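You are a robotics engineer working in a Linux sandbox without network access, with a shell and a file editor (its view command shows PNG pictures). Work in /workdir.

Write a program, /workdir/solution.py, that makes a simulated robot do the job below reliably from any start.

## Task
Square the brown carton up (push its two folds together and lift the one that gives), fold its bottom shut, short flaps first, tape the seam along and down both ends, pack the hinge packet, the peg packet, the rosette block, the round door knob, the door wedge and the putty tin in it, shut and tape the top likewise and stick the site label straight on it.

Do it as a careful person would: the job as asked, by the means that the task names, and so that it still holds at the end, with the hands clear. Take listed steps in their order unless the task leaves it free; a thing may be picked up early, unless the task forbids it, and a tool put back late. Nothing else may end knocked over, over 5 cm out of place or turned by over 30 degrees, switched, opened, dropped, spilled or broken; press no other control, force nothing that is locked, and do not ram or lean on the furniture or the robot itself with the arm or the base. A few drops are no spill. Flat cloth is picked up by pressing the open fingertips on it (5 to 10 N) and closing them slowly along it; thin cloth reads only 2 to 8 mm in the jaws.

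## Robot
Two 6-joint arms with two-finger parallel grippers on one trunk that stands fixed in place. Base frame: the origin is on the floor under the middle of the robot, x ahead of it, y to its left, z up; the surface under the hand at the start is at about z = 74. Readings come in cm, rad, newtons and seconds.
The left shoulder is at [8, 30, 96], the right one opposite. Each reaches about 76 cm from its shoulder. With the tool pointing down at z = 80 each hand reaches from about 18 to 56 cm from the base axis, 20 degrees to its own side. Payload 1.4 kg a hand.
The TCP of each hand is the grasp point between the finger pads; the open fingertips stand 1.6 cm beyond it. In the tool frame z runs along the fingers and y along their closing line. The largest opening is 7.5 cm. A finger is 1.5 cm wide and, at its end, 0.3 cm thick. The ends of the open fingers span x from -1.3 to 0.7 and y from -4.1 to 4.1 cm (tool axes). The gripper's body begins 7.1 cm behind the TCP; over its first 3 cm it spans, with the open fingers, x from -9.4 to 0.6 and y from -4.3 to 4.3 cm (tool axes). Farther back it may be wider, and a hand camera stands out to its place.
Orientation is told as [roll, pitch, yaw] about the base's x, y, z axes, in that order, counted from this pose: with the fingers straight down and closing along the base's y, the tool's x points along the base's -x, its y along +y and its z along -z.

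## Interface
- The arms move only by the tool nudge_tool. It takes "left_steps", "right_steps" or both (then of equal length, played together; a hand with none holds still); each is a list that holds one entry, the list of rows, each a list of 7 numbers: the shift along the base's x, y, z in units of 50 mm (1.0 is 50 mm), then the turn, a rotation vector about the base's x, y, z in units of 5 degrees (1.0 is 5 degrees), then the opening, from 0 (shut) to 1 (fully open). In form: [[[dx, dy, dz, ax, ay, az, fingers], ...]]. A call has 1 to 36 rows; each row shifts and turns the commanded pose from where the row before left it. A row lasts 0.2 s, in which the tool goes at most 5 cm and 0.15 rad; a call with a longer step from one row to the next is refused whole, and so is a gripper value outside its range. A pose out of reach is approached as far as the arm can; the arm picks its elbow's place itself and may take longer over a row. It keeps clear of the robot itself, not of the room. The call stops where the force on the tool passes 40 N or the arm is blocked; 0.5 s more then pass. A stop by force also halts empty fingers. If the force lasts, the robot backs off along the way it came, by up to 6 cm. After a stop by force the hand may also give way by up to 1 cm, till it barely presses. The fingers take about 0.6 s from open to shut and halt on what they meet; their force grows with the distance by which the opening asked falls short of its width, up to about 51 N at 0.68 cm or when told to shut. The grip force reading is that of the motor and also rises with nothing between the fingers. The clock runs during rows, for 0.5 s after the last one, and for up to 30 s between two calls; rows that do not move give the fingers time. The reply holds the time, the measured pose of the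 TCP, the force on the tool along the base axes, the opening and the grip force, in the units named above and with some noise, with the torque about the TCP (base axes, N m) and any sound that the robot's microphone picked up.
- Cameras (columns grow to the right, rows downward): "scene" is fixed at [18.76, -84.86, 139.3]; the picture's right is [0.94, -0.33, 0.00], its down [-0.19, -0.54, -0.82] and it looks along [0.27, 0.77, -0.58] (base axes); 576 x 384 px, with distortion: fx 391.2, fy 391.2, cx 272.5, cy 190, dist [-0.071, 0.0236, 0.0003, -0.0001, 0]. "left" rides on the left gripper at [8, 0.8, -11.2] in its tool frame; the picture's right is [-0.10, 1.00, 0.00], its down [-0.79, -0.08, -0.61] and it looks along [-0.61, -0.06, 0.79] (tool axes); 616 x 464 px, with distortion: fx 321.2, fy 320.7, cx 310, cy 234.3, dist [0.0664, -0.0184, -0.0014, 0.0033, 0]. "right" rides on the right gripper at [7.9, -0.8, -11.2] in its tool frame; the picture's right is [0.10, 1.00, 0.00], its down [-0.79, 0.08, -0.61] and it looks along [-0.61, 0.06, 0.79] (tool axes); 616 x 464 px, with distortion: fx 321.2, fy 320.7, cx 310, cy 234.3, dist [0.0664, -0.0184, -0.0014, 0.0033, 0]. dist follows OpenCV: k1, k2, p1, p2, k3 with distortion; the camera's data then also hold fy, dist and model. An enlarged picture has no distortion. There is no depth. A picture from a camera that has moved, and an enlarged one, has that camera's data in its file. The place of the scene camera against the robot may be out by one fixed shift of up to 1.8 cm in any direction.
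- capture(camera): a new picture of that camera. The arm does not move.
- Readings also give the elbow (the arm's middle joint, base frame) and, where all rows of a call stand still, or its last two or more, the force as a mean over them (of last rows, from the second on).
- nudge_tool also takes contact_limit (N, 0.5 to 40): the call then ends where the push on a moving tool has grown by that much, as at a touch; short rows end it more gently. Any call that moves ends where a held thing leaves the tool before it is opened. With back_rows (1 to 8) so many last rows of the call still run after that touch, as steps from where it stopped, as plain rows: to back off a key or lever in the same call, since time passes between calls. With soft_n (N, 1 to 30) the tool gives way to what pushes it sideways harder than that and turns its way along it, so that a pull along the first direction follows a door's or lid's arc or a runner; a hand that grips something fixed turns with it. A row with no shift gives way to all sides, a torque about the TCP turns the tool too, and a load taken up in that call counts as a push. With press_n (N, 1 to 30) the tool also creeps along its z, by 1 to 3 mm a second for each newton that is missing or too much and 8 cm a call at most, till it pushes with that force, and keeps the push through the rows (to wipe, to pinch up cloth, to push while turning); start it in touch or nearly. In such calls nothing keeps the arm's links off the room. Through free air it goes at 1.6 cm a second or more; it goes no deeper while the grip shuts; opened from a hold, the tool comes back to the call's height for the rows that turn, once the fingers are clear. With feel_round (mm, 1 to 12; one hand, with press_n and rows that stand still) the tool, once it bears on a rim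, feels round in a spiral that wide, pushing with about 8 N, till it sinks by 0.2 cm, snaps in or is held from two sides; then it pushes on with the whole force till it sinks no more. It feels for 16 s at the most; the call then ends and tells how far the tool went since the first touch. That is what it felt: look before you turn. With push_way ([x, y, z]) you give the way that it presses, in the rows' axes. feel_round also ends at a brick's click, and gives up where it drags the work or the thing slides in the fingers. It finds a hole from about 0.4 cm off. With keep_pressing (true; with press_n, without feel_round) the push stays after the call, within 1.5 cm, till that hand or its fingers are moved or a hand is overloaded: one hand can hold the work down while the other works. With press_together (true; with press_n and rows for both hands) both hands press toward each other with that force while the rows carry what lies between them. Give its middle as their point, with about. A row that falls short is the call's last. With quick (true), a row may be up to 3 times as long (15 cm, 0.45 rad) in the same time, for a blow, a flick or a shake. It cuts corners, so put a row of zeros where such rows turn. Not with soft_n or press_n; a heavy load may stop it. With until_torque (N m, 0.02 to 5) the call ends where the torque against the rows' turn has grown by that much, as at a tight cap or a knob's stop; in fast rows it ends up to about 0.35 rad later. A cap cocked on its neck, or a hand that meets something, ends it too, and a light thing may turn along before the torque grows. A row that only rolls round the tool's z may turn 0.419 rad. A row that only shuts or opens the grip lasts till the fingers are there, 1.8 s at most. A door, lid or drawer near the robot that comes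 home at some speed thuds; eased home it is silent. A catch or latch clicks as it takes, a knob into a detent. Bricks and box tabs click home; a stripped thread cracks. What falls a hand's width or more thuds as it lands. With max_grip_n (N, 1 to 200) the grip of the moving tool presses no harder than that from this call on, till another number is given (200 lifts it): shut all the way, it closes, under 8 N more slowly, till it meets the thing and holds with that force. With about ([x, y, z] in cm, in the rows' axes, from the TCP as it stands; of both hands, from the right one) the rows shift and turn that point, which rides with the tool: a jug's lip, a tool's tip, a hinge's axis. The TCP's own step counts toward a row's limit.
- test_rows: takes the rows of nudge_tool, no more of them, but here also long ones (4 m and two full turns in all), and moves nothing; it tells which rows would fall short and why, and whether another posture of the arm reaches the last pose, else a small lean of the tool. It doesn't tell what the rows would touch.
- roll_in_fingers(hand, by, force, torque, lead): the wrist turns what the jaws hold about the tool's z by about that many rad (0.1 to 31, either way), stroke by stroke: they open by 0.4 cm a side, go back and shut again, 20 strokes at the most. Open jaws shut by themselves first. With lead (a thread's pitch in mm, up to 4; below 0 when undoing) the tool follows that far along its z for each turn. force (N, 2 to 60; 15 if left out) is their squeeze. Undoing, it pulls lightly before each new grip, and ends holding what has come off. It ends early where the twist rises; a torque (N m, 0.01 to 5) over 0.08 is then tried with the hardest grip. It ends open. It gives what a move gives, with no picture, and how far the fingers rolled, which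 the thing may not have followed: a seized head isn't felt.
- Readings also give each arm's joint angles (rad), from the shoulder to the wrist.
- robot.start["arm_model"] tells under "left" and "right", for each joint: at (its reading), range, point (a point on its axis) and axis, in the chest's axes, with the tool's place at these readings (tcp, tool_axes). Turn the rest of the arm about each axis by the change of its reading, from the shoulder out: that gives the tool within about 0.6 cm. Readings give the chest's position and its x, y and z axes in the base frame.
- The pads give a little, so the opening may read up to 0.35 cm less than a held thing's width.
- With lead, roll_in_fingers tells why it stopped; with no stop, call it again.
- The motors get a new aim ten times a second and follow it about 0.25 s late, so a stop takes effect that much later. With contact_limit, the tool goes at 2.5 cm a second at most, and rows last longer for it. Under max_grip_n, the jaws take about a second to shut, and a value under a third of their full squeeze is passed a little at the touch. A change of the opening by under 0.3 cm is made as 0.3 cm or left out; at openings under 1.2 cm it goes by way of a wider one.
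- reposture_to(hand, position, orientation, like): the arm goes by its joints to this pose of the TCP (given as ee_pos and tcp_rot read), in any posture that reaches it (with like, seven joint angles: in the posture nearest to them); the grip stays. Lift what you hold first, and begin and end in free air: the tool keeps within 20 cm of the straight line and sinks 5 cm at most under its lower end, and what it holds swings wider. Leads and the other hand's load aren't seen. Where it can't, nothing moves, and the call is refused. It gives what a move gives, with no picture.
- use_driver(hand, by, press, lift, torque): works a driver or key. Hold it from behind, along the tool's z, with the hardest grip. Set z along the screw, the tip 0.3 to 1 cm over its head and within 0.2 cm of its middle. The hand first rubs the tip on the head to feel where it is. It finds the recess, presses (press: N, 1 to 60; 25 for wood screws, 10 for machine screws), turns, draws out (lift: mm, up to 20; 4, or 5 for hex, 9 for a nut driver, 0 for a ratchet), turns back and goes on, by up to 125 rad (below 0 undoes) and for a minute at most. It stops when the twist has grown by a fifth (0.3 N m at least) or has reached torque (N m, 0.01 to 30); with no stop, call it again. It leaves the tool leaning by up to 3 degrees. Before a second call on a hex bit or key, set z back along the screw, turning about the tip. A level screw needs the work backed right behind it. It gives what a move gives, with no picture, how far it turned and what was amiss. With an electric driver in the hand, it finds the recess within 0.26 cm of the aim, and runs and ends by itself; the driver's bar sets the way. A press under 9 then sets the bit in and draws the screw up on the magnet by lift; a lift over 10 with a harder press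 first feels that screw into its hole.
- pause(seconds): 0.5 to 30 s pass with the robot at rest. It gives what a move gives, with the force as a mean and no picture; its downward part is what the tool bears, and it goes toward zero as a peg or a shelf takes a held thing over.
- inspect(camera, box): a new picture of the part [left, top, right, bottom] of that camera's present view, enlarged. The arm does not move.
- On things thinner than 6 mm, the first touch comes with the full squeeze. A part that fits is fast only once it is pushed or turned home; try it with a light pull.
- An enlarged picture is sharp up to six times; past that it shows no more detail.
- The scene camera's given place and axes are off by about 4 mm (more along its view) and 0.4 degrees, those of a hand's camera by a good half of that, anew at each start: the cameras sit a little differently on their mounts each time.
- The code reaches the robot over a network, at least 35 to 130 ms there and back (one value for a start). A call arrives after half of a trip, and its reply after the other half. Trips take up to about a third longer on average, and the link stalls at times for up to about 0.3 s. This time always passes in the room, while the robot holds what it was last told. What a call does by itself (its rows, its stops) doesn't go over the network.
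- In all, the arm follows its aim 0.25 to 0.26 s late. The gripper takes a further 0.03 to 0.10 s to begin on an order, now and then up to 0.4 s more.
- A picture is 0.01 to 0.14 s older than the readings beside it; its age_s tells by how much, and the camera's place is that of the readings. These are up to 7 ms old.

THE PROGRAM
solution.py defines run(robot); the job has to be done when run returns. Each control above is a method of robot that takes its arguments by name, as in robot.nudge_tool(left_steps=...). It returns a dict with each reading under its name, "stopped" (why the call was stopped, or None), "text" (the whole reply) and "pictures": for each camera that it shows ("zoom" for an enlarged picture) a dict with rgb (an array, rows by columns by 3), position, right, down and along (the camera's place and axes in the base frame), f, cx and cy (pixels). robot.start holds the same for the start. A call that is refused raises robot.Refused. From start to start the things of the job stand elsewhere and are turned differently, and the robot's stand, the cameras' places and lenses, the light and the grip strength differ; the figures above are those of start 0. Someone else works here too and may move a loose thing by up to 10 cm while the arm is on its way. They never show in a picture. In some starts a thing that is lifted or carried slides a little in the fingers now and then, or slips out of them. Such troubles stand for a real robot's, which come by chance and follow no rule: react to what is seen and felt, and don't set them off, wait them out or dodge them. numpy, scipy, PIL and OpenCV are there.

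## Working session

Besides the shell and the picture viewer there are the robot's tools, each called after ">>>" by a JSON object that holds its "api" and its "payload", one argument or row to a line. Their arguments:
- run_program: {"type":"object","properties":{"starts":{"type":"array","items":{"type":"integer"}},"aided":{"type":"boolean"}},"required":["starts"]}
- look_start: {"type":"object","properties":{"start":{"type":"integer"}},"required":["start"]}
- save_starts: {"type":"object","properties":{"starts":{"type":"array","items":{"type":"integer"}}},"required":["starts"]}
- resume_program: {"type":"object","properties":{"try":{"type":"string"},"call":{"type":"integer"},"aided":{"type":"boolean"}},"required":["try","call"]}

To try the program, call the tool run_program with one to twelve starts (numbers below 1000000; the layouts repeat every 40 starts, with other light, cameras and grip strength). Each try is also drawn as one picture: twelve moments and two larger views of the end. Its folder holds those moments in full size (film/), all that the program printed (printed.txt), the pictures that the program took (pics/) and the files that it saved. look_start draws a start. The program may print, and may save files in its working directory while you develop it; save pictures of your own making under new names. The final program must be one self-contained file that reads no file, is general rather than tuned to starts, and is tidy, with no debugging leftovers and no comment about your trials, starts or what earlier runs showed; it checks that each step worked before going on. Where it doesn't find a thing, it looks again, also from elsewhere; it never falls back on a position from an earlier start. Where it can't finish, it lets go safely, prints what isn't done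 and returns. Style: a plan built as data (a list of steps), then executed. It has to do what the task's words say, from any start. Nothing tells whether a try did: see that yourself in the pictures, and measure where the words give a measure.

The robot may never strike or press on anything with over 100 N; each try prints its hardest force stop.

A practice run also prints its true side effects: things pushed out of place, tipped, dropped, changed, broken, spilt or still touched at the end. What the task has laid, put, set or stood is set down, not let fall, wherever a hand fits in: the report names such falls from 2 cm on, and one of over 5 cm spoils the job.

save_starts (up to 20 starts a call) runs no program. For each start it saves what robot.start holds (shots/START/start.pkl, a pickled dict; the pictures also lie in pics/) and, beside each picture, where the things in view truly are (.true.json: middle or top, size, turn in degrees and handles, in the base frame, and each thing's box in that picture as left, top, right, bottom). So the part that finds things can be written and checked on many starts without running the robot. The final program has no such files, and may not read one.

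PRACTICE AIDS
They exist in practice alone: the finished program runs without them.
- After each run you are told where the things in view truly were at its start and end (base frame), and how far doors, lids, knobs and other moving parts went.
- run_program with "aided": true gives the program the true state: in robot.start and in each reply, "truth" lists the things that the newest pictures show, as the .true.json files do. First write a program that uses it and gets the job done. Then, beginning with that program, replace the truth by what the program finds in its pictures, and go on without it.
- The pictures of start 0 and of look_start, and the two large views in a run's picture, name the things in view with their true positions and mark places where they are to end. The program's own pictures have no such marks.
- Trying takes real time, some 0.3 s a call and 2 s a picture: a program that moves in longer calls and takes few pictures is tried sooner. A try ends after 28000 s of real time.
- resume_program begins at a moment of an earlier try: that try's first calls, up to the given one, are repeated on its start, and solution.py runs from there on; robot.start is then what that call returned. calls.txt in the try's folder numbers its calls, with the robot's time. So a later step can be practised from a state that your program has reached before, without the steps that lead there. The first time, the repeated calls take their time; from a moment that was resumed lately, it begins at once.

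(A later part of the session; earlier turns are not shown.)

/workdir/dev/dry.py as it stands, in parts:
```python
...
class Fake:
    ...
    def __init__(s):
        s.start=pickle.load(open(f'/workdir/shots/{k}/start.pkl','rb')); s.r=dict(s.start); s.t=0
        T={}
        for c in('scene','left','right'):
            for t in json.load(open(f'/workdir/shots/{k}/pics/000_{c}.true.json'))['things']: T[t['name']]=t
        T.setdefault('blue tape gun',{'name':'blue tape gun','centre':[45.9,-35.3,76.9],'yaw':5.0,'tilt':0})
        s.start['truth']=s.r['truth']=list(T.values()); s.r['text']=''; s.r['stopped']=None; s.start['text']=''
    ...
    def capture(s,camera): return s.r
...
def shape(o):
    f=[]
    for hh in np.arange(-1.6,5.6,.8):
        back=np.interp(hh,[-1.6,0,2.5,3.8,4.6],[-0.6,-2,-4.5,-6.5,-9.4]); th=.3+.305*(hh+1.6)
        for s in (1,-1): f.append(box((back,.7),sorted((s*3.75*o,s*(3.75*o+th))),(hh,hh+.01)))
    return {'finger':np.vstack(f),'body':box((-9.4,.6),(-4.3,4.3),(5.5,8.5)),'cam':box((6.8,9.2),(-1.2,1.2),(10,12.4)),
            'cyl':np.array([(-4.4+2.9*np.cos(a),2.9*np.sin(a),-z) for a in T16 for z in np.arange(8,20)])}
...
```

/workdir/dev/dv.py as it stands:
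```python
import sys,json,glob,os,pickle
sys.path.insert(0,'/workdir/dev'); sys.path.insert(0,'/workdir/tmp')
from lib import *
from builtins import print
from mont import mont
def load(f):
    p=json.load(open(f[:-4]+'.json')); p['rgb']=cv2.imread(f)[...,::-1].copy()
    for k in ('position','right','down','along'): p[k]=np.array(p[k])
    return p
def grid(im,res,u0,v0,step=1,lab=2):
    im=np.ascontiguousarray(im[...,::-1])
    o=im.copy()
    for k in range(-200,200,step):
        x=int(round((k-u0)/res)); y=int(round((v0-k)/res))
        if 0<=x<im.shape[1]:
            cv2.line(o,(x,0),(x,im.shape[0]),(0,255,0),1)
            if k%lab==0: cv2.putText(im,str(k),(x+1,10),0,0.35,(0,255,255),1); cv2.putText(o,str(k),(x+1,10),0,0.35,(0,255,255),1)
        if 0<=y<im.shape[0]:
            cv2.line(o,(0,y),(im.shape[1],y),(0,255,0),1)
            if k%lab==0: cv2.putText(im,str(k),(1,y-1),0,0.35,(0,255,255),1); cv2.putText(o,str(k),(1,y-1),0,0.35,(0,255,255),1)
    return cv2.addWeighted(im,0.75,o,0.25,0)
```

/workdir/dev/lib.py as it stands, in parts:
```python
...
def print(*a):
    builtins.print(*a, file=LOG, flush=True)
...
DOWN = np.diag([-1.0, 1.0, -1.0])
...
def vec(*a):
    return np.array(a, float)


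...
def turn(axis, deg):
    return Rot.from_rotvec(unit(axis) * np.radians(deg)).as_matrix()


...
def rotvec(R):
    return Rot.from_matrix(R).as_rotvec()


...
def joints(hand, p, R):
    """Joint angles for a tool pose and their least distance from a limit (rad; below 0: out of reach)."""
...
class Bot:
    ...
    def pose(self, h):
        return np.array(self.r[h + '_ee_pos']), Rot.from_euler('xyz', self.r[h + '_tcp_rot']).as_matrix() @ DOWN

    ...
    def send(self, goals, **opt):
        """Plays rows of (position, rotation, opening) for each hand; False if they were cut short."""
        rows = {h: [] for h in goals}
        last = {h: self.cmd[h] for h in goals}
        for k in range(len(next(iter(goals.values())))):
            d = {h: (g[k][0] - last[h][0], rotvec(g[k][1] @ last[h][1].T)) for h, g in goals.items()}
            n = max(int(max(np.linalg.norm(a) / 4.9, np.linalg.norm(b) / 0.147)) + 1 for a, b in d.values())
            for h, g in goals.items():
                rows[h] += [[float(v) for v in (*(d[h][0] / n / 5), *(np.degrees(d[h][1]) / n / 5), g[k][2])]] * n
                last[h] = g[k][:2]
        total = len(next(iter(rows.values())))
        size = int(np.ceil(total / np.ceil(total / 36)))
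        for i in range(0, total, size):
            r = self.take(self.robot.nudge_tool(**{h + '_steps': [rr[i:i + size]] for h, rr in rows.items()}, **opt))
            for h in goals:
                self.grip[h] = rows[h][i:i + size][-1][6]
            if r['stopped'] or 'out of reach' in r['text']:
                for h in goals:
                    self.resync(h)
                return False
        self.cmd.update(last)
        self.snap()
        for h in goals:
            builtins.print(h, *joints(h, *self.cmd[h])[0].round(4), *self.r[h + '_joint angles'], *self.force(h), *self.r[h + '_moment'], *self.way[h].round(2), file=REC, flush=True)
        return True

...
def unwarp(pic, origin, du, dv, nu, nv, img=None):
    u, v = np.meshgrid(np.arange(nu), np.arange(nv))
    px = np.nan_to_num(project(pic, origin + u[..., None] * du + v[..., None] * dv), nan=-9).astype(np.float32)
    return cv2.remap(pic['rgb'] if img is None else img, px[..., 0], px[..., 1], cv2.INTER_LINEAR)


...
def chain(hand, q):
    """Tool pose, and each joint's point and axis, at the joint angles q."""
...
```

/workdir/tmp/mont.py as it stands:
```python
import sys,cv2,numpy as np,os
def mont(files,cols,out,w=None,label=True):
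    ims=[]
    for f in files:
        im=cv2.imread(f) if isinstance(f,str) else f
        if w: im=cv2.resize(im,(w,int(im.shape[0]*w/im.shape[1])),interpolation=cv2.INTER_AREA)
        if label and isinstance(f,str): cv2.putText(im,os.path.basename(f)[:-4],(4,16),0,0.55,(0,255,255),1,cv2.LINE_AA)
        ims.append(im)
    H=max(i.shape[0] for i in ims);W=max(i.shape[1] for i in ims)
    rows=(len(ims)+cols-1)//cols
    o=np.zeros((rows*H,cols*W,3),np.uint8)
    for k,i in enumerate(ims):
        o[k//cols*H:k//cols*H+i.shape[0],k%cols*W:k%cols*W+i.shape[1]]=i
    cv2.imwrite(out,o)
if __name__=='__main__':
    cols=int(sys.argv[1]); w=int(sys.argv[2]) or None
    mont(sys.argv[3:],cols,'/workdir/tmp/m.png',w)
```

>>> {"api": "run_program", "payload": {
  "starts": [0,1,2,3],
  "aided": true
}}

```text
start 0: the program ran to its end; ended at 54 s after 51 calls; force stops 0; side effects: none; picture: runs/056_start0/film.png
truly, at the start (base frame, cm): brown carton middle [43.5, 4.0, 74.2], turned -90.0 degrees; hinge packet middle [35.1, 28.1, 75.4], turned -179.0 degrees; brown carton inside top [39.0, 4.0, 82.8], turned -90.0 degrees; peg packet middle [32.9, 41.0, 75.7], turned -21.0 degrees; rosette block middle [62.6, 12.4, 75.2], turned -23.0 degrees; round door knob middle [46.6, 30.4, 75.9], turned 103.0 degrees; door wedge middle [59.4, 23.2, 75.5], turned -88.0 degrees; putty tin middle [63.4, 35.5, 75.7], turned -34.0 degrees; site label middle [42.0, -50.0, 81.5], turned -90.0 degrees; brown carton back bottom flap middle [34.1, -13.0, 75.2], turned to 0.0 degrees (shut 90.0, open 0.0); brown carton front bottom flap middle [34.1, 4.0, 74.2], turned to 0.0 degrees (shut 90.0, open 0.0); brown carton left bottom flap middle [34.5, 7.5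, 74.9], turned to 0.0 degrees (shut 90.0, open 0.0); brown carton right bottom flap middle [34.5, -16.5, 74.5], turned to -0.0 degrees (shut 90.0, open 0.0); brown carton back wall middle [43.5, -13.0, 75.2], turned to 178.0 degrees (shut 90.0, open 0.0); brown carton left wall middle [43.5, 7.5, 74.9], turned to 2.0 degrees (shut 90.0, open 0.0); brown carton right wall middle [43.5, -16.5, 74.5], turned to 2.0 degrees (shut 90.0, open 0.0)
truly, at the end (base frame, cm): hinge packet middle [35.1, 28.1, 75.4], turned -179.0 degrees; brown carton inside top [39.0, 4.0, 82.8], turned -90.0 degrees; peg packet middle [32.9, 41.0, 75.7], turned -21.0 degrees; rosette block middle [62.6, 12.4, 75.2], turned -23.0 degrees; round door knob middle [46.6, 30.4, 75.9], turned 103.0 degrees; door wedge middle [59.4, 23.2, 75.5], turned -88.0 degrees; putty tin middle [63.4, 35.5, 75.7], turned -34.0 degrees; site label middle [42.0, -50.0, 81.5], turned -90.0 degrees; label feeder middle [44.6, -50.0, 77.7], turned -90.0 degrees; blue tape gun middle [45.9, -35.3, 76.9], turned 5.0 degrees; brown carton left top flap middle [52.5, 7.5, 74.9], turned to 0.0 degrees (shut 90.0, open 0.0); brown carton left wall middle [43.5, 7.5, 74.9], turned to 2.0 degrees (shut 90.0, open 0.0); brown carton front top flap middle [52.9, 4.0, 74.2], turned to 0.0 degrees (shut 90.0, open 0.0); brown carton left bottom flap middle [34.5, 7.5, 74.9], turned to 0.0 degrees (shut 90.0, open 0.0); brown carton front bottom flap middle [34.1, 4.0, 74.2], turned to 0.0 degrees (shut 90.0, open 0.0); brown carton right wall middle [43.5, -16.5, 74.5], turned to 2.0 degrees (shut 90.0, open 0.0)
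truly, parts that move: brown carton back bottom flap turns from 90 (shut) to 0 (open) degrees: 0 at the start, 0 to 0 on the way, 0 at the end; brown carton front bottom flap turns from 90 (shut) to 0 (open) degrees: 0 at the start, 0 to 0 on the way, 0 at the end; brown carton left bottom flap turns from 90 (shut) to 0 (open) degrees: 0 at the start, 0 to 0 on the way, 0 at the end; brown carton right bottom flap turns from 90 (shut) to 0 (open) degrees: -0 at the start, -0 to -0 on the way, -0 at the end; brown carton back wall turns from 90 (shut) to 0 (open) degrees: 178 at the start, 178 to 178 on the way, 178 at the end; brown carton left wall turns from 90 (shut) to 0 (open) degrees: 2 at the start, 2 to 2 on the way, 2 at the end; brown carton right wall turns from 90 (shut) to 0 (open) degrees: 2 at the start, 2 to 2 on the way, 2 at the end; brown carton left top flap turns from 90 (shut) to 0 (open) degrees: 0 at the start, 0 to 0 on the way, 0 at the end

start 1: the program ran to its end; ended at 58 s after 51 calls; force stops 0; side effects: none; picture: runs/056_start1/film.png
truly, at the start (base frame, cm): brown carton middle [51.4, 7.5, 74.2], turned -82.0 degrees; hinge packet middle [55.8, 35.1, 75.4], turned 174.0 degrees; brown carton inside top [47.0, 6.9, 82.8], turned -82.0 degrees; peg packet middle [41.8, 29.2, 75.7], turned 12.0 degrees; rosette block middle [58.8, 25.9, 75.2], turned -161.0 degrees; round door knob middle [71.4, 27.9, 75.9], turned -109.0 degrees; door wedge middle [66.3, 39.3, 75.5], turned -24.0 degrees; putty tin middle [47.2, 49.9, 75.7], turned 116.0 degrees; site label middle [51.7, -48.6, 81.5], turned -111.0 degrees; brown carton front bottom flap middle [42.1, 6.2, 74.2], turned to 0.0 degrees (shut 90.0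, open 0.0); brown carton back bottom flap middle [44.5, -10.6, 75.2], turned to 0.0 degrees (shut 90.0, open 0.0); brown carton left bottom flap middle [42.0, 9.8, 74.9], turned to 0.0 degrees (shut 90.0, open 0.0); brown carton right bottom flap middle [45.4, -14.0, 74.5], turned to -0.0 degrees (shut 90.0, open 0.0); brown carton back wall middle [53.8, -9.3, 75.2], turned to 178.0 degrees (shut 90.0, open 0.0); brown carton left wall middle [50.9, 11.0, 74.9], turned to 2.0 degrees (shut 90.0, open 0.0); brown carton front top flap middle [60.7, 8.8, 74.2], turned to 0.0 degrees (shut 90.0, open 0.0)
truly, at the end (base frame, cm): brown carton middle [51.4, 7.5, 74.2], turned -82.0 degrees; hinge packet middle [55.8, 35.1, 75.4], turned 174.0 degrees; brown carton inside top [47.0, 6.9, 82.8], turned -82.0 degrees; peg packet middle [41.8, 29.2, 75.7], turned 12.0 degrees; rosette block middle [58.8, 25.9, 75.2], turned -161.0 degrees; round door knob middle [71.4, 27.9, 75.9], turned -109.0 degrees; door wedge middle [66.3, 39.3, 75.5], turned -24.0 degrees; putty tin middle [47.2, 49.9, 75.7], turned 116.0 degrees; site label middle [51.7, -48.6, 81.5], turned -111.0 degrees; brown carton left wall middle [50.9, 11.0, 74.9], turned to 2.0 degrees (shut 90.0, open 0.0); brown carton left top flap middle [59.9, 12.3, 74.9], turned to 0.0 degrees (shut 90.0, open 0.0); label feeder middle [54.2, -49.6, 77.7], turned -111.0 degrees; brown carton left bottom flap middle [42.0, 9.8, 74.9], turned to 0.0 degrees (shut 90.0, open 0.0); brown carton front top flap middle [60.7, 8.8, 74.2], turned to 0.0 degrees (shut 90.0, open 0.0); brown carton front bottom flap middle [42.1, 6.2, 74.2], turned to 0.0 degrees (shut 90.0, open 0.0); blue tape gun middle [53.4, -29.9,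 76.9], turned -4.0 degrees
truly, parts that move: brown carton front bottom flap turns from 90 (shut) to 0 (open) degrees: 0 at the start, 0 to 0 on the way, 0 at the end; brown carton back bottom flap turns from 90 (shut) to 0 (open) degrees: 0 at the start, 0 to 0 on the way, 0 at the end; brown carton left bottom flap turns from 90 (shut) to 0 (open) degrees: 0 at the start, 0 to 0 on the way, 0 at the end; brown carton right bottom flap turns from 90 (shut) to 0 (open) degrees: -0 at the start, -0 to -0 on the way, -0 at the end; brown carton back wall turns from 90 (shut) to 0 (open) degrees: 178 at the start, 178 to 178 on the way, 178 at the end; brown carton left wall turns from 90 (shut) to 0 (open) degrees: 2 at the start, 2 to 2 on the way, 2 at the end; brown carton front top flap turns from 90 (shut) to 0 (open) degrees: 0 at the start, 0 to 0 on the way, 0 at the end; brown carton left top flap turns from 90 (shut) to 0 (open) degrees: 0 at the start, 0 to 0 on the way, 0 at the end

start 2: the program ran to its end; ended at 54 s after 51 calls; force stops 0; side effects: none; picture: runs/056_start2/film.png
truly, at the start (base frame, cm): brown carton middle [53.5, 19.0, 74.2], turned -90.0 degrees; hinge packet middle [52.1, 36.5, 75.4], turned 106.0 degrees; brown carton inside top [49.0, 19.0, 82.8], turned -90.0 degrees; peg packet middle [42.1, 55.2, 75.7], turned -74.0 degrees; rosette block middle [42.2, 45.8, 75.2], turned -142.0 degrees; round door knob middle [61.7, 38.0, 75.9], turned 159.0 degrees; door wedge middle [55.3, 54.9, 75.5], turned -142.0 degrees; putty tin middle [71.7, 48.9, 75.7], turned 26.0 degrees; site label middle [52.0, -35.0, 81.5], turned -90.0 degrees; brown carton back bottom flap middle [44.1, 2.0, 75.2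], turned to 0.0 degrees (shut 90.0, open 0.0); brown carton right bottom flap middle [44.5, -1.5, 74.5], turned to -0.0 degrees (shut 90.0, open 0.0); brown carton left bottom flap middle [44.5, 22.5, 74.9], turned to 0.0 degrees (shut 90.0, open 0.0); brown carton front bottom flap middle [44.1, 19.0, 74.2], turned to 0.0 degrees (shut 90.0, open 0.0); brown carton back wall middle [53.5, 2.0, 75.2], turned to 178.0 degrees (shut 90.0, open 0.0); brown carton left wall middle [53.5, 22.5, 74.9], turned to 2.0 degrees (shut 90.0, open 0.0); brown carton back top flap middle [62.9, 2.0, 75.2], turned to 0.0 degrees (shut 90.0, open 0.0)
truly, at the end (base frame, cm): brown carton middle [53.5, 19.0, 74.2], turned -90.0 degrees; hinge packet middle [52.1, 36.5, 75.4], turned 106.0 degrees; brown carton inside top [49.0, 19.0, 82.8], turned -90.0 degrees; peg packet middle [42.1, 55.2, 75.7], turned -74.0 degrees; rosette block middle [42.2, 45.8, 75.2], turned -142.0 degrees; round door knob middle [61.7, 38.0, 75.9], turned 159.0 degrees; door wedge middle [55.3, 54.9, 75.5], turned -142.0 degrees; putty tin middle [71.7, 48.9, 75.7], turned 26.0 degrees; site label middle [52.0, -35.0, 81.5], turned -90.0 degrees; brown carton left wall middle [53.5, 22.5, 74.9], turned to 2.0 degrees (shut 90.0, open 0.0); brown carton left bottom flap middle [44.5, 22.5, 74.9], turned to 0.0 degrees (shut 90.0, open 0.0); brown carton left top flap middle [62.5, 22.5, 74.9], turned to 0.0 degrees (shut 90.0, open 0.0); brown carton front bottom flap middle [44.1, 19.0, 74.2], turned to 0.0 degrees (shut 90.0, open 0.0); brown carton front top flap middle [62.9, 19.0, 74.2], turned to 0.0 degrees (shut 90.0, open 0.0); label feeder middle [54.6, -35.0, 77.7], turned -90.0 degrees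; brown carton back wall middle [53.5, 2.0, 75.2], turned to 178.0 degrees (shut 90.0, open 0.0)
truly, parts that move: brown carton back bottom flap turns from 90 (shut) to 0 (open) degrees: 0 at the start, 0 to 0 on the way, 0 at the end; brown carton right bottom flap turns from 90 (shut) to 0 (open) degrees: -0 at the start, -0 to -0 on the way, -0 at the end; brown carton left bottom flap turns from 90 (shut) to 0 (open) degrees: 0 at the start, 0 to 0 on the way, 0 at the end; brown carton front bottom flap turns from 90 (shut) to 0 (open) degrees: 0 at the start, 0 to 0 on the way, 0 at the end; brown carton back wall turns from 90 (shut) to 0 (open) degrees: 178 at the start, 178 to 178 on the way, 178 at the end; brown carton left wall turns from 90 (shut) to 0 (open) degrees: 2 at the start, 2 to 2 on the way, 2 at the end; brown carton back top flap turns from 90 (shut) to 0 (open) degrees: 0 at the start, 0 to 0 on the way, 0 at the end; brown carton left top flap turns from 90 (shut) to 0 (open) degrees: 0 at the start, 0 to 0 on the way, 0 at the end

start 3: the program ran to its end; ended at 53 s after 51 calls; force stops 0; side effects: none; picture: runs/056_start3/film.png
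truly, at the start (base frame, cm): brown carton middle [43.7, 10.9, 74.2], turned -99.0 degrees; hinge packet middle [35.0, 32.9, 75.4], turned -49.0 degrees; brown carton inside top [39.3, 11.5, 82.8], turned -99.0 degrees; peg packet middle [36.1, 46.1, 75.7], turned -89.0 degrees; rosette block middle [62.4, 5.4, 75.2], turned 104.0 degrees; round door knob middle [47.7, 39.6, 75.9], turned -5.0 degrees; door wedge middle [51.0, 47.3, 75.5], turned -172.0 degrees; putty tin middle [62.9, 42.1, 75.7], turned -56.0 degrees; site label middle [32.2, -43.7, 81.5], turned -105.0 degrees; brown carton back bottom flap middle [31.9, -4.5, 75.2], turned to 0.0 degrees (shut 90.0, open 0.0); brown carton back wall middle [41.2, -5.9, 75.2], turned to 178.0 degrees (shut 90.0, open 0.0); brown carton front bottom flap middle [34.4, 12.3, 74.2], turned to 0.0 degrees (shut 90.0, open 0.0); brown carton left bottom flap middle [35.4, 15.7, 74.9], turned to 0.0 degrees (shut 90.0, open 0.0); brown carton left wall middle [44.3, 14.3, 74.9], turned to 2.0 degrees (shut 90.0, open 0.0); brown carton back top flap middle [50.4, -7.3, 75.2], turned to 0.0 degrees (shut 90.0, open 0.0); brown carton front top flap middle [53.0, 9.4, 74.2], turned to 0.0 degrees (shut 90.0, open 0.0)
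truly, at the end (base frame, cm): brown carton middle [43.7, 10.9, 74.2], turned -99.0 degrees; hinge packet middle [35.0, 32.9, 75.4], turned -49.0 degrees; brown carton inside top [39.3, 11.5, 82.8], turned -99.0 degrees; peg packet middle [36.1, 46.1, 75.7], turned -89.0 degrees; rosette block middle [62.4, 5.4, 75.2], turned 104.0 degrees; round door knob middle [47.7, 39.6, 75.9], turned -5.0 degrees; door wedge middle [51.0, 47.3, 75.5], turned -172.0 degrees; putty tin middle [62.9, 42.1, 75.7], turned -56.0 degrees; site label middle [32.2, -43.7, 81.5], turned -105.0 degrees; label feeder middle [34.7, -44.4, 77.7], turned -105.0 degrees; brown carton left top flap middle [53.1, 13.0, 74.9], turned to 0.0 degrees (shut 90.0, open 0.0); brown carton left wall middle [44.3, 14.3, 74.9], turned to 2.0 degrees (shut 90.0, open 0.0); brown carton front top flap middle [53.0, 9.4, 74.2], turned to 0.0 degrees (shut 90.0, open 0.0); brown carton left bottom flap middle [35.4, 15.7, 74.9], turned to 0.0 degrees (shut 90.0, open 0.0); brown carton front bottom flap middle [34.4, 12.3, 74.2], turned to 0.0 degrees (shut 90.0, open 0.0); carton leaflet middle [79.3, 8.0, 87.3], turned -95.0 degrees
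truly, parts that move: brown carton back bottom flap turns from 90 (shut) to 0 (open) degrees: 0 at the start, 0 to 0 on the way, 0 at the end; brown carton back wall turns from 90 (shut) to 0 (open) degrees: 178 at the start, 178 to 178 on the way, 178 at the end; brown carton front bottom flap turns from 90 (shut) to 0 (open) degrees: 0 at the start, 0 to 0 on the way, 0 at the end; brown carton left bottom flap turns from 90 (shut) to 0 (open) degrees: 0 at the start, 0 to 0 on the way, 0 at the end; brown carton left wall turns from 90 (shut) to 0 (open) degrees: 2 at the start, 2 to 2 on the way, 2 at the end; brown carton back top flap turns from 90 (shut) to 0 (open) degrees: 0 at the start, 0 to 0 on the way, 0 at the end; brown carton front top flap turns from 90 (shut) to 0 (open) degrees: 0 at the start, 0 to 0 on the way, 0 at the end; brown carton left top flap turns from 90 (shut) to 0 (open) degrees: 0 at the start, 0 to 0 on the way, 0 at the end
```

```bash
ls -la --time-style=full-iso /workdir/runs | tail -5; tail -qn1 /workdir/runs/05[6-9]*/calls.txt
```

```text
drwxr-xr-x  4 agent agent 4096 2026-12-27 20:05:04.462988850 +0000 055_start0
drwxr-xr-x  4 agent agent 4096 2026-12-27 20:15:32.035011787 +0000 056_start0
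drwxr-xr-x  4 agent agent 4096 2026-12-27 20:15:31.911011783 +0000 056_start1
drwxr-xr-x  4 agent agent 4096 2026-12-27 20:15:31.539011769 +0000 056_start2
drwxr-xr-x  4 agent agent 4096 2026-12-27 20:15:31.503011768 +0000 056_start3
51 54.0 s capture
51 57.5 s capture
51 53.6 s capture
51 53.4 s capture
```

```bash
cd /workdir && python3 tmp/mont.py 4 400 $(ls runs/056_start1/pics/*_left.png | head -16 | tail -12) && python3 -c "import cv2; print(cv2.__version__, hasattr(cv2,'SIFT_create'))"
```

```text
4.12.0 True
```

View /workdir/tmp/m.png

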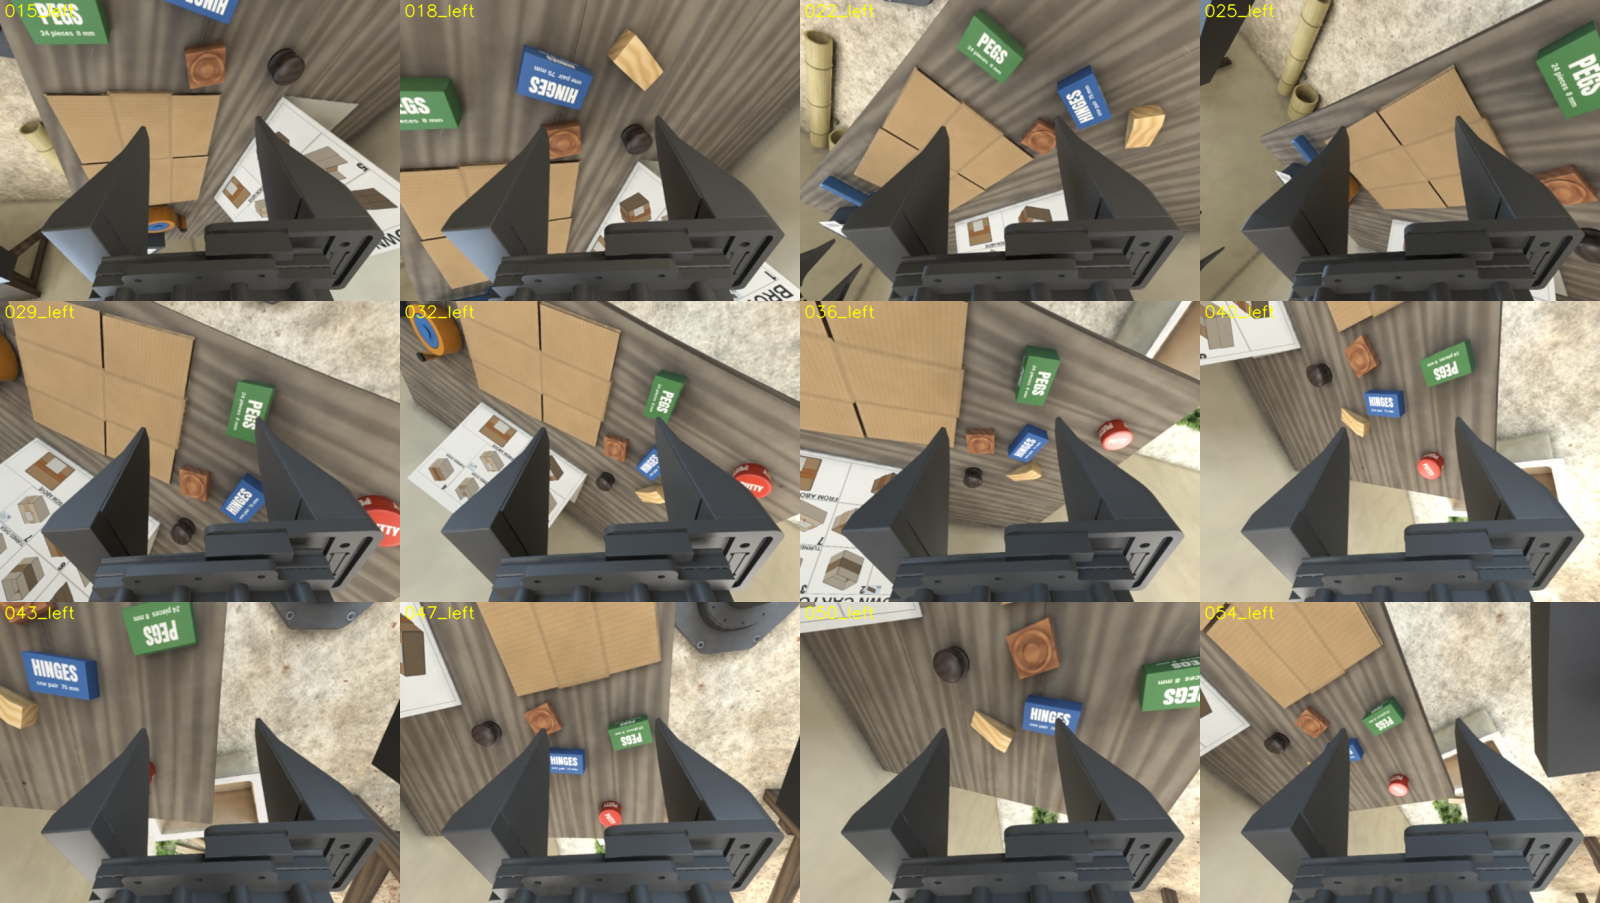

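```bash
cd /workdir && cat > dev/ba.py <<'E'
import sys; sys.path.insert(0,'/workdir/dev')
from dv import *
import time as T_
def finger_mask(pic):
    m=np.full(pic['rgb'].shape[:2],255,np.uint8)
    if m.shape[1]==616:
        cv2.fillPoly(m,[np.array([(0,464),(40,340),(200,170),(245,170),(250,335),(375,335),(375,160),(425,160),(616,330),(616,464)])],0)
    return m
def feats(pic,res=.09):
    o=np.array(pic['position'])
    org=vec(20,70,76); nu,nv=int(70/res),int(140/res)
    g=cv2.cvtColor(pic['rgb'],cv2.COLOR_RGB2GRAY)
    im=unwarp(pic,org,X*res,-Y*res,nu,nv,g); mk=unwarp(pic,org,X*res,-Y*res,nu,nv,finger_mask(pic))
    mk=cv2.erode(mk,np.ones((9,9),np.uint8))
    kp,de=cv2.SIFT_create(1500,contrastThreshold=.015).detectAndCompute(im,(mk>250).astype(np.uint8))
    P=org+np.array([k.pt for k in kp])@np.array([X,-Y])*res
    C=np.column_stack([pic['right'],pic['down'],pic['along']]); d=(P-o)@np.linalg.inv(C).T
    return dict(P=P,de=de,n=d[:,:2]/d[:,2:],ang=np.array([k.angle for k in kp]),o=o,C=Rot.from_matrix(C).as_matrix())
def match(a,b):
    D=np.sqrt(np.maximum((a['de']**2).sum(1)[:,None]+(b['de']**2).sum(1)-2*a['de']@b['de'].T,0))
    far=np.linalg.norm(a['P'][:,None,:2]-b['P'][None,:,:2],axis=2)>9
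    D[far|(np.abs((a['ang'][:,None]-b['ang']+180)%360-180)>25)]=1e3
    j=D.argmin(1); i=np.arange(len(j)); s=np.partition(D,1,1)
    ok=(s[:,0]<.75*s[:,1])&(s[:,0]<260)&(D.argmin(0)[j]==i)
    i,j=i[ok],j[ok]
    if len(i)<10: return i[:0],j[:0]
    H,inl=cv2.findHomography(a['P'][i,:2],b['P'][j,:2],cv2.RANSAC,1.2)
    if H is None or inl.sum()<10: return i[:0],j[:0]
    inl=inl.ravel()>0
    return i[inl],j[inl]
def tracks(F):
    from scipy.sparse import coo_matrix
    from scipy.sparse.csgraph import connected_components
    off=np.cumsum([0]+[len(f['P']) for f in F]); E=[]
    for a in range(len(F)):
        for c in range(a):
            i,j=match(F[a],F[c]); E.append(np.column_stack([i+off[a],j+off[c]]))
    E=np.vstack(E); _,lab=connected_components(coo_matrix((np.ones(len(E)),E.T),shape=(off[-1],)*2),directed=False)
    cam=np.repeat(np.arange(len(F)),np.diff(off)); cnt=np.bincount(lab)
    dup=np.bincount(np.unique(lab*100+cam)//100,minlength=len(cnt))!=cnt
    use=(cnt[lab]>=2)&~dup[lab]
    return cam[use],np.unique(lab[use],return_inverse=True)[1],np.vstack([f['n'] for f in F])[use],np.vstack([f['P'] for f in F])[use]
def adjust(F,cam,pt,n,P0,prior=(2.0,.08)):
    O=np.array([f['o'] for f in F]); C=np.array([f['C'] for f in F]); O0,C0=O.copy(),C.copy(); N=len(F); M=pt.max()+1
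    P=np.zeros((M,3)); np.add.at(P,pt,P0); P/=np.bincount(pt)[:,None]
    for it in range(30):
        d=P[pt]-O[cam]; c=np.einsum('kij,ki->kj',C[cam],d); r=(c[:,:2]/c[:,2:]-n)*320
        sc=max(.7,15*.7**it); w=1/(1+(r**2).sum(1)/sc**2)/max(.5,sc/1.5)**2
        Jc=np.zeros((len(r),2,3)); Jc[:,0,0]=Jc[:,1,1]=1/c[:,2]; Jc[:,:,2]=-c[:,:2]/c[:,2:]**2; Jp=320*np.einsum('kaj,kij->kai',Jc,C[cam])
        J=np.concatenate([-Jp,np.cross(Jp,d[:,None,:])],2)
        V=np.zeros((M,3,3)); np.add.at(V,pt,np.einsum('k,kai,kaj->kij',w,Jp,Jp)); V+=np.diag([1e-4,1e-4,1/25.])*(1 if it<15 else .05)
        gp=np.zeros((M,3)); np.add.at(gp,pt,np.einsum('k,kai,ka->ki',w,Jp,r)); gp[:,2]+=(P[:,2]-76)/25*(1 if it<15 else 0)
        W=np.zeros((N,6,M,3)); W[cam,:,pt,:]=np.einsum('k,kai,kaj->kij',w,J,Jp)
        U=np.zeros((N,6,N,6)); np.add.at(U,(cam,slice(None),cam),np.einsum('k,kai,kaj->kij',w,J,J)); g=np.zeros((N,6)); np.add.at(g,cam,np.einsum('k,kai,ka->ki',w,J,r))
        e=np.hstack([O-O0,Rot.from_matrix(C@C0.transpose(0,2,1)).as_rotvec()]); pw=np.repeat(1/np.array(prior)**2,3)
        Vi=np.linalg.inv(V); W=W.reshape(N*6,M,3); WV=np.einsum('amj,mjk->amk',W,Vi).reshape(N*6,-1); W=W.reshape(N*6,-1)
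        S=U.reshape(N*6,-1)-WV@W.T; gg=g.ravel()-WV@gp.ravel()
        x=-np.linalg.solve(S+np.diag(np.tile(pw,N)),gg+(e*pw).ravel())
        P-=np.einsum('mij,mj->mi',Vi,gp+(W.T@x).reshape(M,3)); x=x.reshape(N,6)
        O+=x[:,:3]; C=Rot.from_rotvec(x[:,3:]).as_matrix()@C
    rr=np.linalg.norm(r,axis=1)
    return O,C,P,S,rr
if __name__=='__main__':
    for k in sys.argv[1:]:
        t=T_.time(); D=[d for d in pickle.load(open(f'/workdir/runs/{k}/cal.pkl','rb')) if d['cam']!='scene']
        F=[feats(d['pic']) for d in D]; t1=T_.time(); cam,pt,n,P0=tracks(F); t2=T_.time()
        O,C,P,S,rr=adjust(F,cam,pt,n,P0)
        print(k,'times',round(t1-t),round(t2-t1),round(T_.time()-t2),'pts',len(P),'obs',len(cam),'median px',np.median(rr).round(2),'inl',(rr<1.5).mean().round(2),np.bincount(cam[rr<1.5],minlength=len(F)))
        pickle.dump(dict(O=O,C=C,P=P,S=S,O0=np.array([f['o'] for f in F]),C0=np.array([f['C'] for f in F]),cnt=np.bincount(cam[rr<1.5],minlength=len(F)),D=[{k:v for k,v in d.items() if k!='pic'} for d in D],tr=(cam,pt,n,rr)),open(f'/workdir/tmp/ba_{k}.pkl','wb'))
E
python3 dev/ba.py 056_start0 056_start1 056_start2 056_start3
```

```text
056_start0 times 9 6 1 pts 2428 obs 7125 median px 0.2 inl 0.9 [ 90 418 188 399 157 391 169 372  87 130 161 127  95 206 192 335 238 306 212 110 173 303 133 326  98 275  52 111 211  78 115 170]
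056_start1 times 9 12 1 pts 3175 obs 9158 median px 0.15 inl 0.93 [ 62 482 402 469 180 437 246 406 155 170 310 149  85 460 270 489 173 509 210 156 575 167 321 217 192 126 113  75 483  91 200 136]
056_start2 times 11 15 2 pts 3451 obs 9117 median px 0.11 inl 0.95 [ 80 502 489 559 152 522 296 424  96 232 377 108  88 579 317 487 219 542 212 200 417 245 337 217 104 181  40 157 141  75 118 129]
056_start3 times 9 8 1 pts 2429 obs 7044 median px 0.25 inl 0.84 [107 273 198 194 168 168 128 256  81  96 174 215  89 293 215 269 276 287 281 202 238 198 176 183 147 239  71 124 244 112  71 176]
```

```bash
cd /workdir && cat > dev/bb.py <<'E'
import sys; sys.path.insert(0,'/workdir/dev')
from dv import *
from scipy.optimize import least_squares
def pose(r,h): return np.array(r[h+'_ee_pos']),Rot.from_euler('xyz',r[h+'_tcp_rot']).as_matrix()@DOWN
def data(k):
    B=pickle.load(open(f'/workdir/tmp/ba_{k}.pkl','rb')); rows=[]
    for i,d in enumerate(B['D']):
        h=d['cam']; q=np.delete(d['r'][h+'_joint angles'],2); q=joints(h,*pose(d['r'],h))[0]; p,R,P,A=chain(h,q)
        J=np.vstack([np.cross(A,B['O0'][i]-P).T,A.T])
        com=[(P[1]+P[2])/2,(P[2]+P[3])/2,P[4],p+R@vec(-4.4,0,-9)]; ms=[1.0,.8,.7,.6]
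        tau=np.array([sum(m*np.cross(c-P[j],-Z*.098)@A[j] for c,m,lo in zip(com,ms,(1,2,3,5)) if j<=lo) for j in range(6)])
        rows.append(dict(h=h,q=q,J=J,tau=tau,way=d['way'][h],O0=B['O0'][i],C0=B['C0'][i],O=B['O'][i],C=B['C'][i],R=R,cnt=B['cnt'][i]))
    return rows,B
def err(r,g):
    G=Rot.from_rotvec(g[3:6]).as_matrix(); c=vec(45,0,76)
    O=c+g[:3]+(1+g[6])*G@(r['O']-c); C=G@r['C']
    return np.r_[O-r['O0'],rotvec(C@r['C0'].T)]
def fit(rows,terms,say=True):
    nt=len(terms)
    def res(x,split=False):
        out=[]
        for r in rows:
            k=r['h']=='right'; y=x[7+k*(6*nt+6):][:6*nt+6]
            dq=sum(y[6+6*i:12+6*i]*f(r) for i,f in enumerate(terms))
            e=err(r,x[:7])-r['J']@dq-np.r_[r['R']@y[:3],r['R']@y[3:6]]
            out.append(e/np.repeat([.1,.004],3))
        if split: return np.array(out)
        pri=np.tile(np.r_[np.repeat([1/.25,1/.004],3),np.ones(6*nt)/.06],2)
        return np.r_[np.ravel(out),x[7:]*pri]
    s=least_squares(res,np.zeros(7+2*(6*nt+6)),loss='soft_l1'); e=res(s.x,True)
    if say:
        print(' rms mm',(np.sqrt((e[:,:3]**2).mean(0))).round(1),'deg',(np.sqrt((e[:,3:]**2).mean(0))*.23).round(2),'gauge',s.x[:3],np.degrees(s.x[3:6]),s.x[6].round(3))
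        for k in (0,1):
            y=s.x[7+k*(6*nt+6):][:6*nt+6]; print('  ','LR'[k],'mount',y[:3],np.degrees(y[3:6]),*[np.degrees(y[6+6*i:12+6*i]) for i in range(nt)])
    return s.x,e
one=lambda r:1; tau=lambda r:r['tau']; way=lambda r:r['way']; sgn=lambda r:np.tanh(r['tau']/.03)
if __name__=='__main__':
    for k in range(4):
        rows,B=data(f'056_start{k}'); print('start',k)
        fit(rows,[one]); fit(rows,[one,tau]); 
E
python3 dev/bb.py
```

```text
Traceback (most recent call last):
  File "/workdir/dev/bb.py", line 39, in <module>
    rows,B=data(f'056_start{k}'); print('start',k)
           ~~~~^^^^^^^^^^^^^^^^^
  File "/workdir/dev/bb.py", line 8, in data
    h=d['cam']; q=np.delete(d['r'][h+'_joint angles'],2); q=joints(h,*pose(d['r'],h))[0]; p,R,P,A=chain(h,q)
                            ~~~~~~^^^^^^^^^^^^^^^^^^^
KeyError: 'left_joint angles'
```

```bash
cd /workdir && python3 -c "
import pickle
D=pickle.load(open('runs/056_start0/cal.pkl','rb')); print(D[0]['r']); print({k:v for k,v in D[0]['pic'].items() if k!='rgb'})
S=pickle.load(open('shots/0/start.pkl','rb')); print(S['arm_model'])
"
```

```text
{'stopped': None, 'text': 'taken', 'taken': ''}
{'position': array([ 46.49,  33.03, 100.45]), 'right': array([ 0.9545, -0.1159,  0.2748]), 'down': array([-0.287 , -0.6077,  0.7405]), 'along': array([ 0.0812, -0.7857, -0.6133]), 'f': 321.2, 'cx': 310.0, 'cy': 234.3, 'fy': 320.7, 'dist': array([ 0.0664, -0.0184, -0.0014,  0.0033,  0.    ]), 'model': 'radial', 'age_s': 0.034}
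{'left': {'at': [0.01937, 0.24853, 0.0, 1.6352, 1.25402, 1.5783, 0.01693], 'range': [[-2.58309, 3.01942], [-1.53589, 2.05949], [0.0, 0.0], [0.03491, 3.05433], [-1.53589, 1.53589], [0.03491, 3.10669], [-2.05949, 2.05949]], 'point': [[6.0, 30.0, -4.09], [8.0, 29.96, 0.0], [8.0, 29.96, 0.0], [14.49, 29.83, 25.59], [39.65, 29.34, 23.75], [43.62, 29.27, 16.37], [39.69, 29.37, 12.82]], 'axis': [[0.0, 0.0, -1.0], [0.0194, 0.9998, 0.0], [0.0, 0.0, 0.0], [0.0194, 0.9998, 0.0], [0.0194, 0.9998, 0.0], [0.9998, -0.0194, 0.0039], [-0.004, -0.0074, 1.0]], 'slides': [False, False, False, False, False, False, False], 'tcp': [35.34, 29.48, -0.29], 'tool_axes': [[-1.0, 0.0025, -0.004], [0.0024, 1.0, 0.0074], [0.004, 0.0074, -1.0]]}, 'right': {'at': [0.81594, 0.38642, 0.0, 1.29765, 1.45246, 1.55823, 0.80285], 'range': [[-2.58309, 3.01942], [-1.53589, 2.05949], [0.0, 0.0], [0.03491, 3.05433], [-1.53589, 1.53589], [0.03491, 3.10669], [-2.05949, 2.05949]], 'point': [[6.0, -30.0, -4.09], [7.37, -28.54, 0.0], [7.37, -28.54, 0.0], [14.19, -21.29, 24.45], [31.33, -3.07, 27.64], [34.06, -0.16, 20.26], [31.34, -3.0, 16.72]], 'axis': [[0.0, 0.0, 1.0], [-0.7284, 0.6851, 0.0], [0.0, 0.0, 0.0], [-0.7284, 0.6851, 0.0], [-0.7284, 0.6851, 0.0], [-0.6851, -0.7284, -0.0051], [-0.0057, 0.0123, -0.9999]], 'slides': [False, False, False, False, False, False, False], 'tcp': [26.86, -2.89, 3.64], 'tool_axes': [[-0.9999, -0.0132, 0.0055], [-0.0131, 0.9998, 0.0124], [-0.0057, 0.0123, -0.9999]]}}
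```

```bash
cd /workdir && python3 - <<'E'
import re
s=open('dev/bb.py').read()
s=s.replace("""h=d['cam']; q=np.delete(d['r'][h+'_joint angles'],2); q=joints(h,*pose(d['r'],h))[0]; p,R,P,A=chain(h,q)""",
"""h=d['cam']; p0,R0=pose(S,h); c=S['pictures'][h]; M=R0.T@np.column_stack([c['right'],c['down'],c['along']]); t=R0.T@(np.array(c['position'])-p0)
        R=Rot.from_matrix(B['C0'][i]@M.T).as_matrix(); q=joints(h,B['O0'][i]-R@t,R)[0]; p,R,P,A=chain(h,q)""")
s=s.replace("rows=[]\n","rows=[]; S=pickle.load(open(f'/workdir/shots/{k.split(\"start\")[1]}/start.pkl','rb'))\n",1)
open('dev/bb.py','w').write(s)
E
python3 dev/bb.py
```

```text
start 0
 rms mm [1.1 1.3 1.8] deg [0.3  0.28 0.19] gauge [-1.56 -0.01 -2.29] [0.38 2.06 0.41] 0.057
   L mount [-0.18 -0.19 -0.12] [0.04 0.06 0.02] [-0.82  0.16  0.07  4.02  0.23  0.52]
   R mount [ 0.28 -0.36 -0.64] [ 0.05 -0.13  0.03] [-0.66  0.58 -0.15  2.7  -2.67 -0.41]
 rms mm [1.  1.2 1.5] deg [0.26 0.2  0.2 ] gauge [-1.89  0.08 -2.76] [0.38 2.69 0.61] 0.057
   L mount [-0.17 -0.23 -0.05] [-0.07  0.14  0.03] [-1.   -0.26  3.33  3.51  0.    0.58] [ 0.    0.08 -0.62  1.69  2.32 -0.  ]
   R mount [ 0.25 -0.35 -0.61] [ 0.08 -0.14  0.03] [-0.48  1.41  0.17  2.51 -2.74 -0.4 ] [ 0.   -0.04 -0.04  0.12  0.44  0.  ]
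start 1
 rms mm [0.5 1.1 1. ] deg [0.22 0.13 0.18] gauge [ 1.96  0.56 -3.71] [ 0.24 -1.49  0.42] 0.081
   L mount [-0.31  0.08  0.08] [ 0.03 -0.25 -0.01] [-1.65  0.64  0.44  0.02 -1.41 -1.76]
   R mount [-0.15 -0.12  0.2 ] [ 0.09 -0.1   0.02] [ 0.95  0.48  0.21 -2.65 -1.01  0.73]
 rms mm [0.5 1.  0.9] deg [0.12 0.1  0.2 ] gauge [ 1.74  0.53 -4.06] [ 0.22 -1.14  0.48] 0.082
   L mount [-0.3   0.08  0.14] [-0.03 -0.21 -0.01] [-1.66  0.32  0.63 -0.3  -1.45 -1.68] [ 0.    0.06  0.06  0.6   0.8  -0.  ]
   R mount [-0.14 -0.12  0.24] [ 0.15 -0.01  0.02] [ 0.85  0.66 -0.58 -2.7  -1.16  0.59] [ 0.    0.    0.23 -0.26  1.82  0.  ]
start 2
 rms mm [0.9 1.3 1.5] deg [0.21 0.2  0.21] gauge [-1.14  0.8  -4.97] [ 1.39  1.64 -0.18] 0.114
   L mount [-0.13 -0.06 -0.53] [ 0.   -0.06  0.01] [-0.46  0.36 -0.1   5.44  0.03 -1.12]
   R mount [-0.09  0.13  0.1 ] [-0.14 -0.21 -0.01] [ 0.8  -1.76  2.45  0.88 -0.71  1.43]
 rms mm [0.9 1.1 1.3] deg [0.13 0.2  0.22] gauge [-1.34  0.7  -5.27] [ 1.34  1.95 -0.12] 0.115
   L mount [-0.1  -0.07 -0.44] [-0.04 -0.02  0.02] [-0.44  0.24  1.77  5.1  -0.08 -1.  ] [ 0.    0.03 -0.35  1.07  0.93  0.  ]
   R mount [-0.1   0.13  0.13] [-0.1  -0.15 -0.02] [ 0.64 -1.65  0.51  1.16 -0.82  1.2 ] [ 0.    0.01  0.46 -0.88  1.47  0.  ]
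start 3
 rms mm [1.1 1.1 1.1] deg [0.17 0.16 0.2 ] gauge [ 0.73  0.76 -0.03] [-0.53 -0.88  2.11] -0.001
   L mount [ 0.13 -0.   -0.48] [-0.02 -0.19 -0.01] [-1.68 -0.13  1.08 -0.65 -0.89  3.15]
   R mount [-0.14 -0.2   0.05] [-0.01 -0.22  0.03] [ 2.01  0.8  -0.58 -2.64  1.82 -0.32]
 rms mm [1.1 1.  1. ] deg [0.15 0.16 0.2 ] gauge [ 0.54  0.68 -0.29] [-0.58 -0.63  2.1 ] -0.001
   L mount [ 0.14 -0.01 -0.42] [-0.05 -0.15 -0.01] [-1.63 -0.39  0.68 -0.94 -0.96  3.22] [-0.    0.04  0.18  0.47  0.55 -0.  ]
   R mount [-0.13 -0.21  0.08] [ 0.03 -0.15  0.03] [ 1.9   0.52 -0.79 -2.76  1.77 -0.42] [-0.    0.05  0.13 -0.04  0.95  0.  ]
```

```bash
cd /workdir
cat > dev/lay.py <<'E'
import sys; sys.path.insert(0,'/workdir/dev')
from dv import *
def things(k):
    T={}
    for c in('scene','left','right'):
        for t in json.load(open(f'/workdir/shots/{k}/pics/000_{c}.true.json'))['things']: T[t['name']]=t
    return T
def draw(k,S=3.2):
    im=np.full((int(90*S),int(150*S*.83),3),255,np.uint8); px=lambda p:(int((66-p[1])*S),int((92-p[0])*S))
    def rect(c,sz,yaw,col,fill=False):
        R=turn(Z,yaw)[:2,:2]; P=[px(np.array(c[:2])+R@vec(a*sz[0]/2,b*sz[1]/2)) for a,b in((1,1),(1,-1),(-1,-1),(-1,1))]
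        cv2.fillPoly(im,[np.array(P)],col) if fill else cv2.polylines(im,[np.array(P)],True,col,1)
    for y in(30,-30):
        cv2.circle(im,px((6,y)),3,(0,0,0),-1); cv2.circle(im,px((6,y)),int(49*S),(200,200,200),1)
    cv2.line(im,px((22,70)),px((22,-70)),(0,0,0),1)
    T=things(k)
    for n,t in T.items():
        if n=='brown carton':
            a=np.radians(t['yaw']); rect(np.array(t['centre'][:2])+8.5*vec(np.cos(a),np.sin(a)),(41,27),t['yaw'],(140,190,230),True)
    for n,t in T.items():
        if not n.startswith('brown') and 'size' in t: rect(t['centre'],t['size'],t['yaw'],(200,0,0) if 'gun' in n else (0,0,200) if 'label' in n or 'leaf' in n else (0,130,0),n.split()[-1] not in('gun','feeder','leaflet'))
    rect((39,0),(17,24),0,(0,0,0)); cv2.putText(im,str(k),(5,15),0,.6,(0,0,0),2); im[:,0]=0
    return im
if __name__=='__main__':
    cv2.imwrite('/workdir/tmp/m.png',np.vstack([np.hstack([draw(k) for k in range(r*4,r*4+4)]) for r in range(5)]))
E
python3 dev/lay.py
```

```text
(no output)
```

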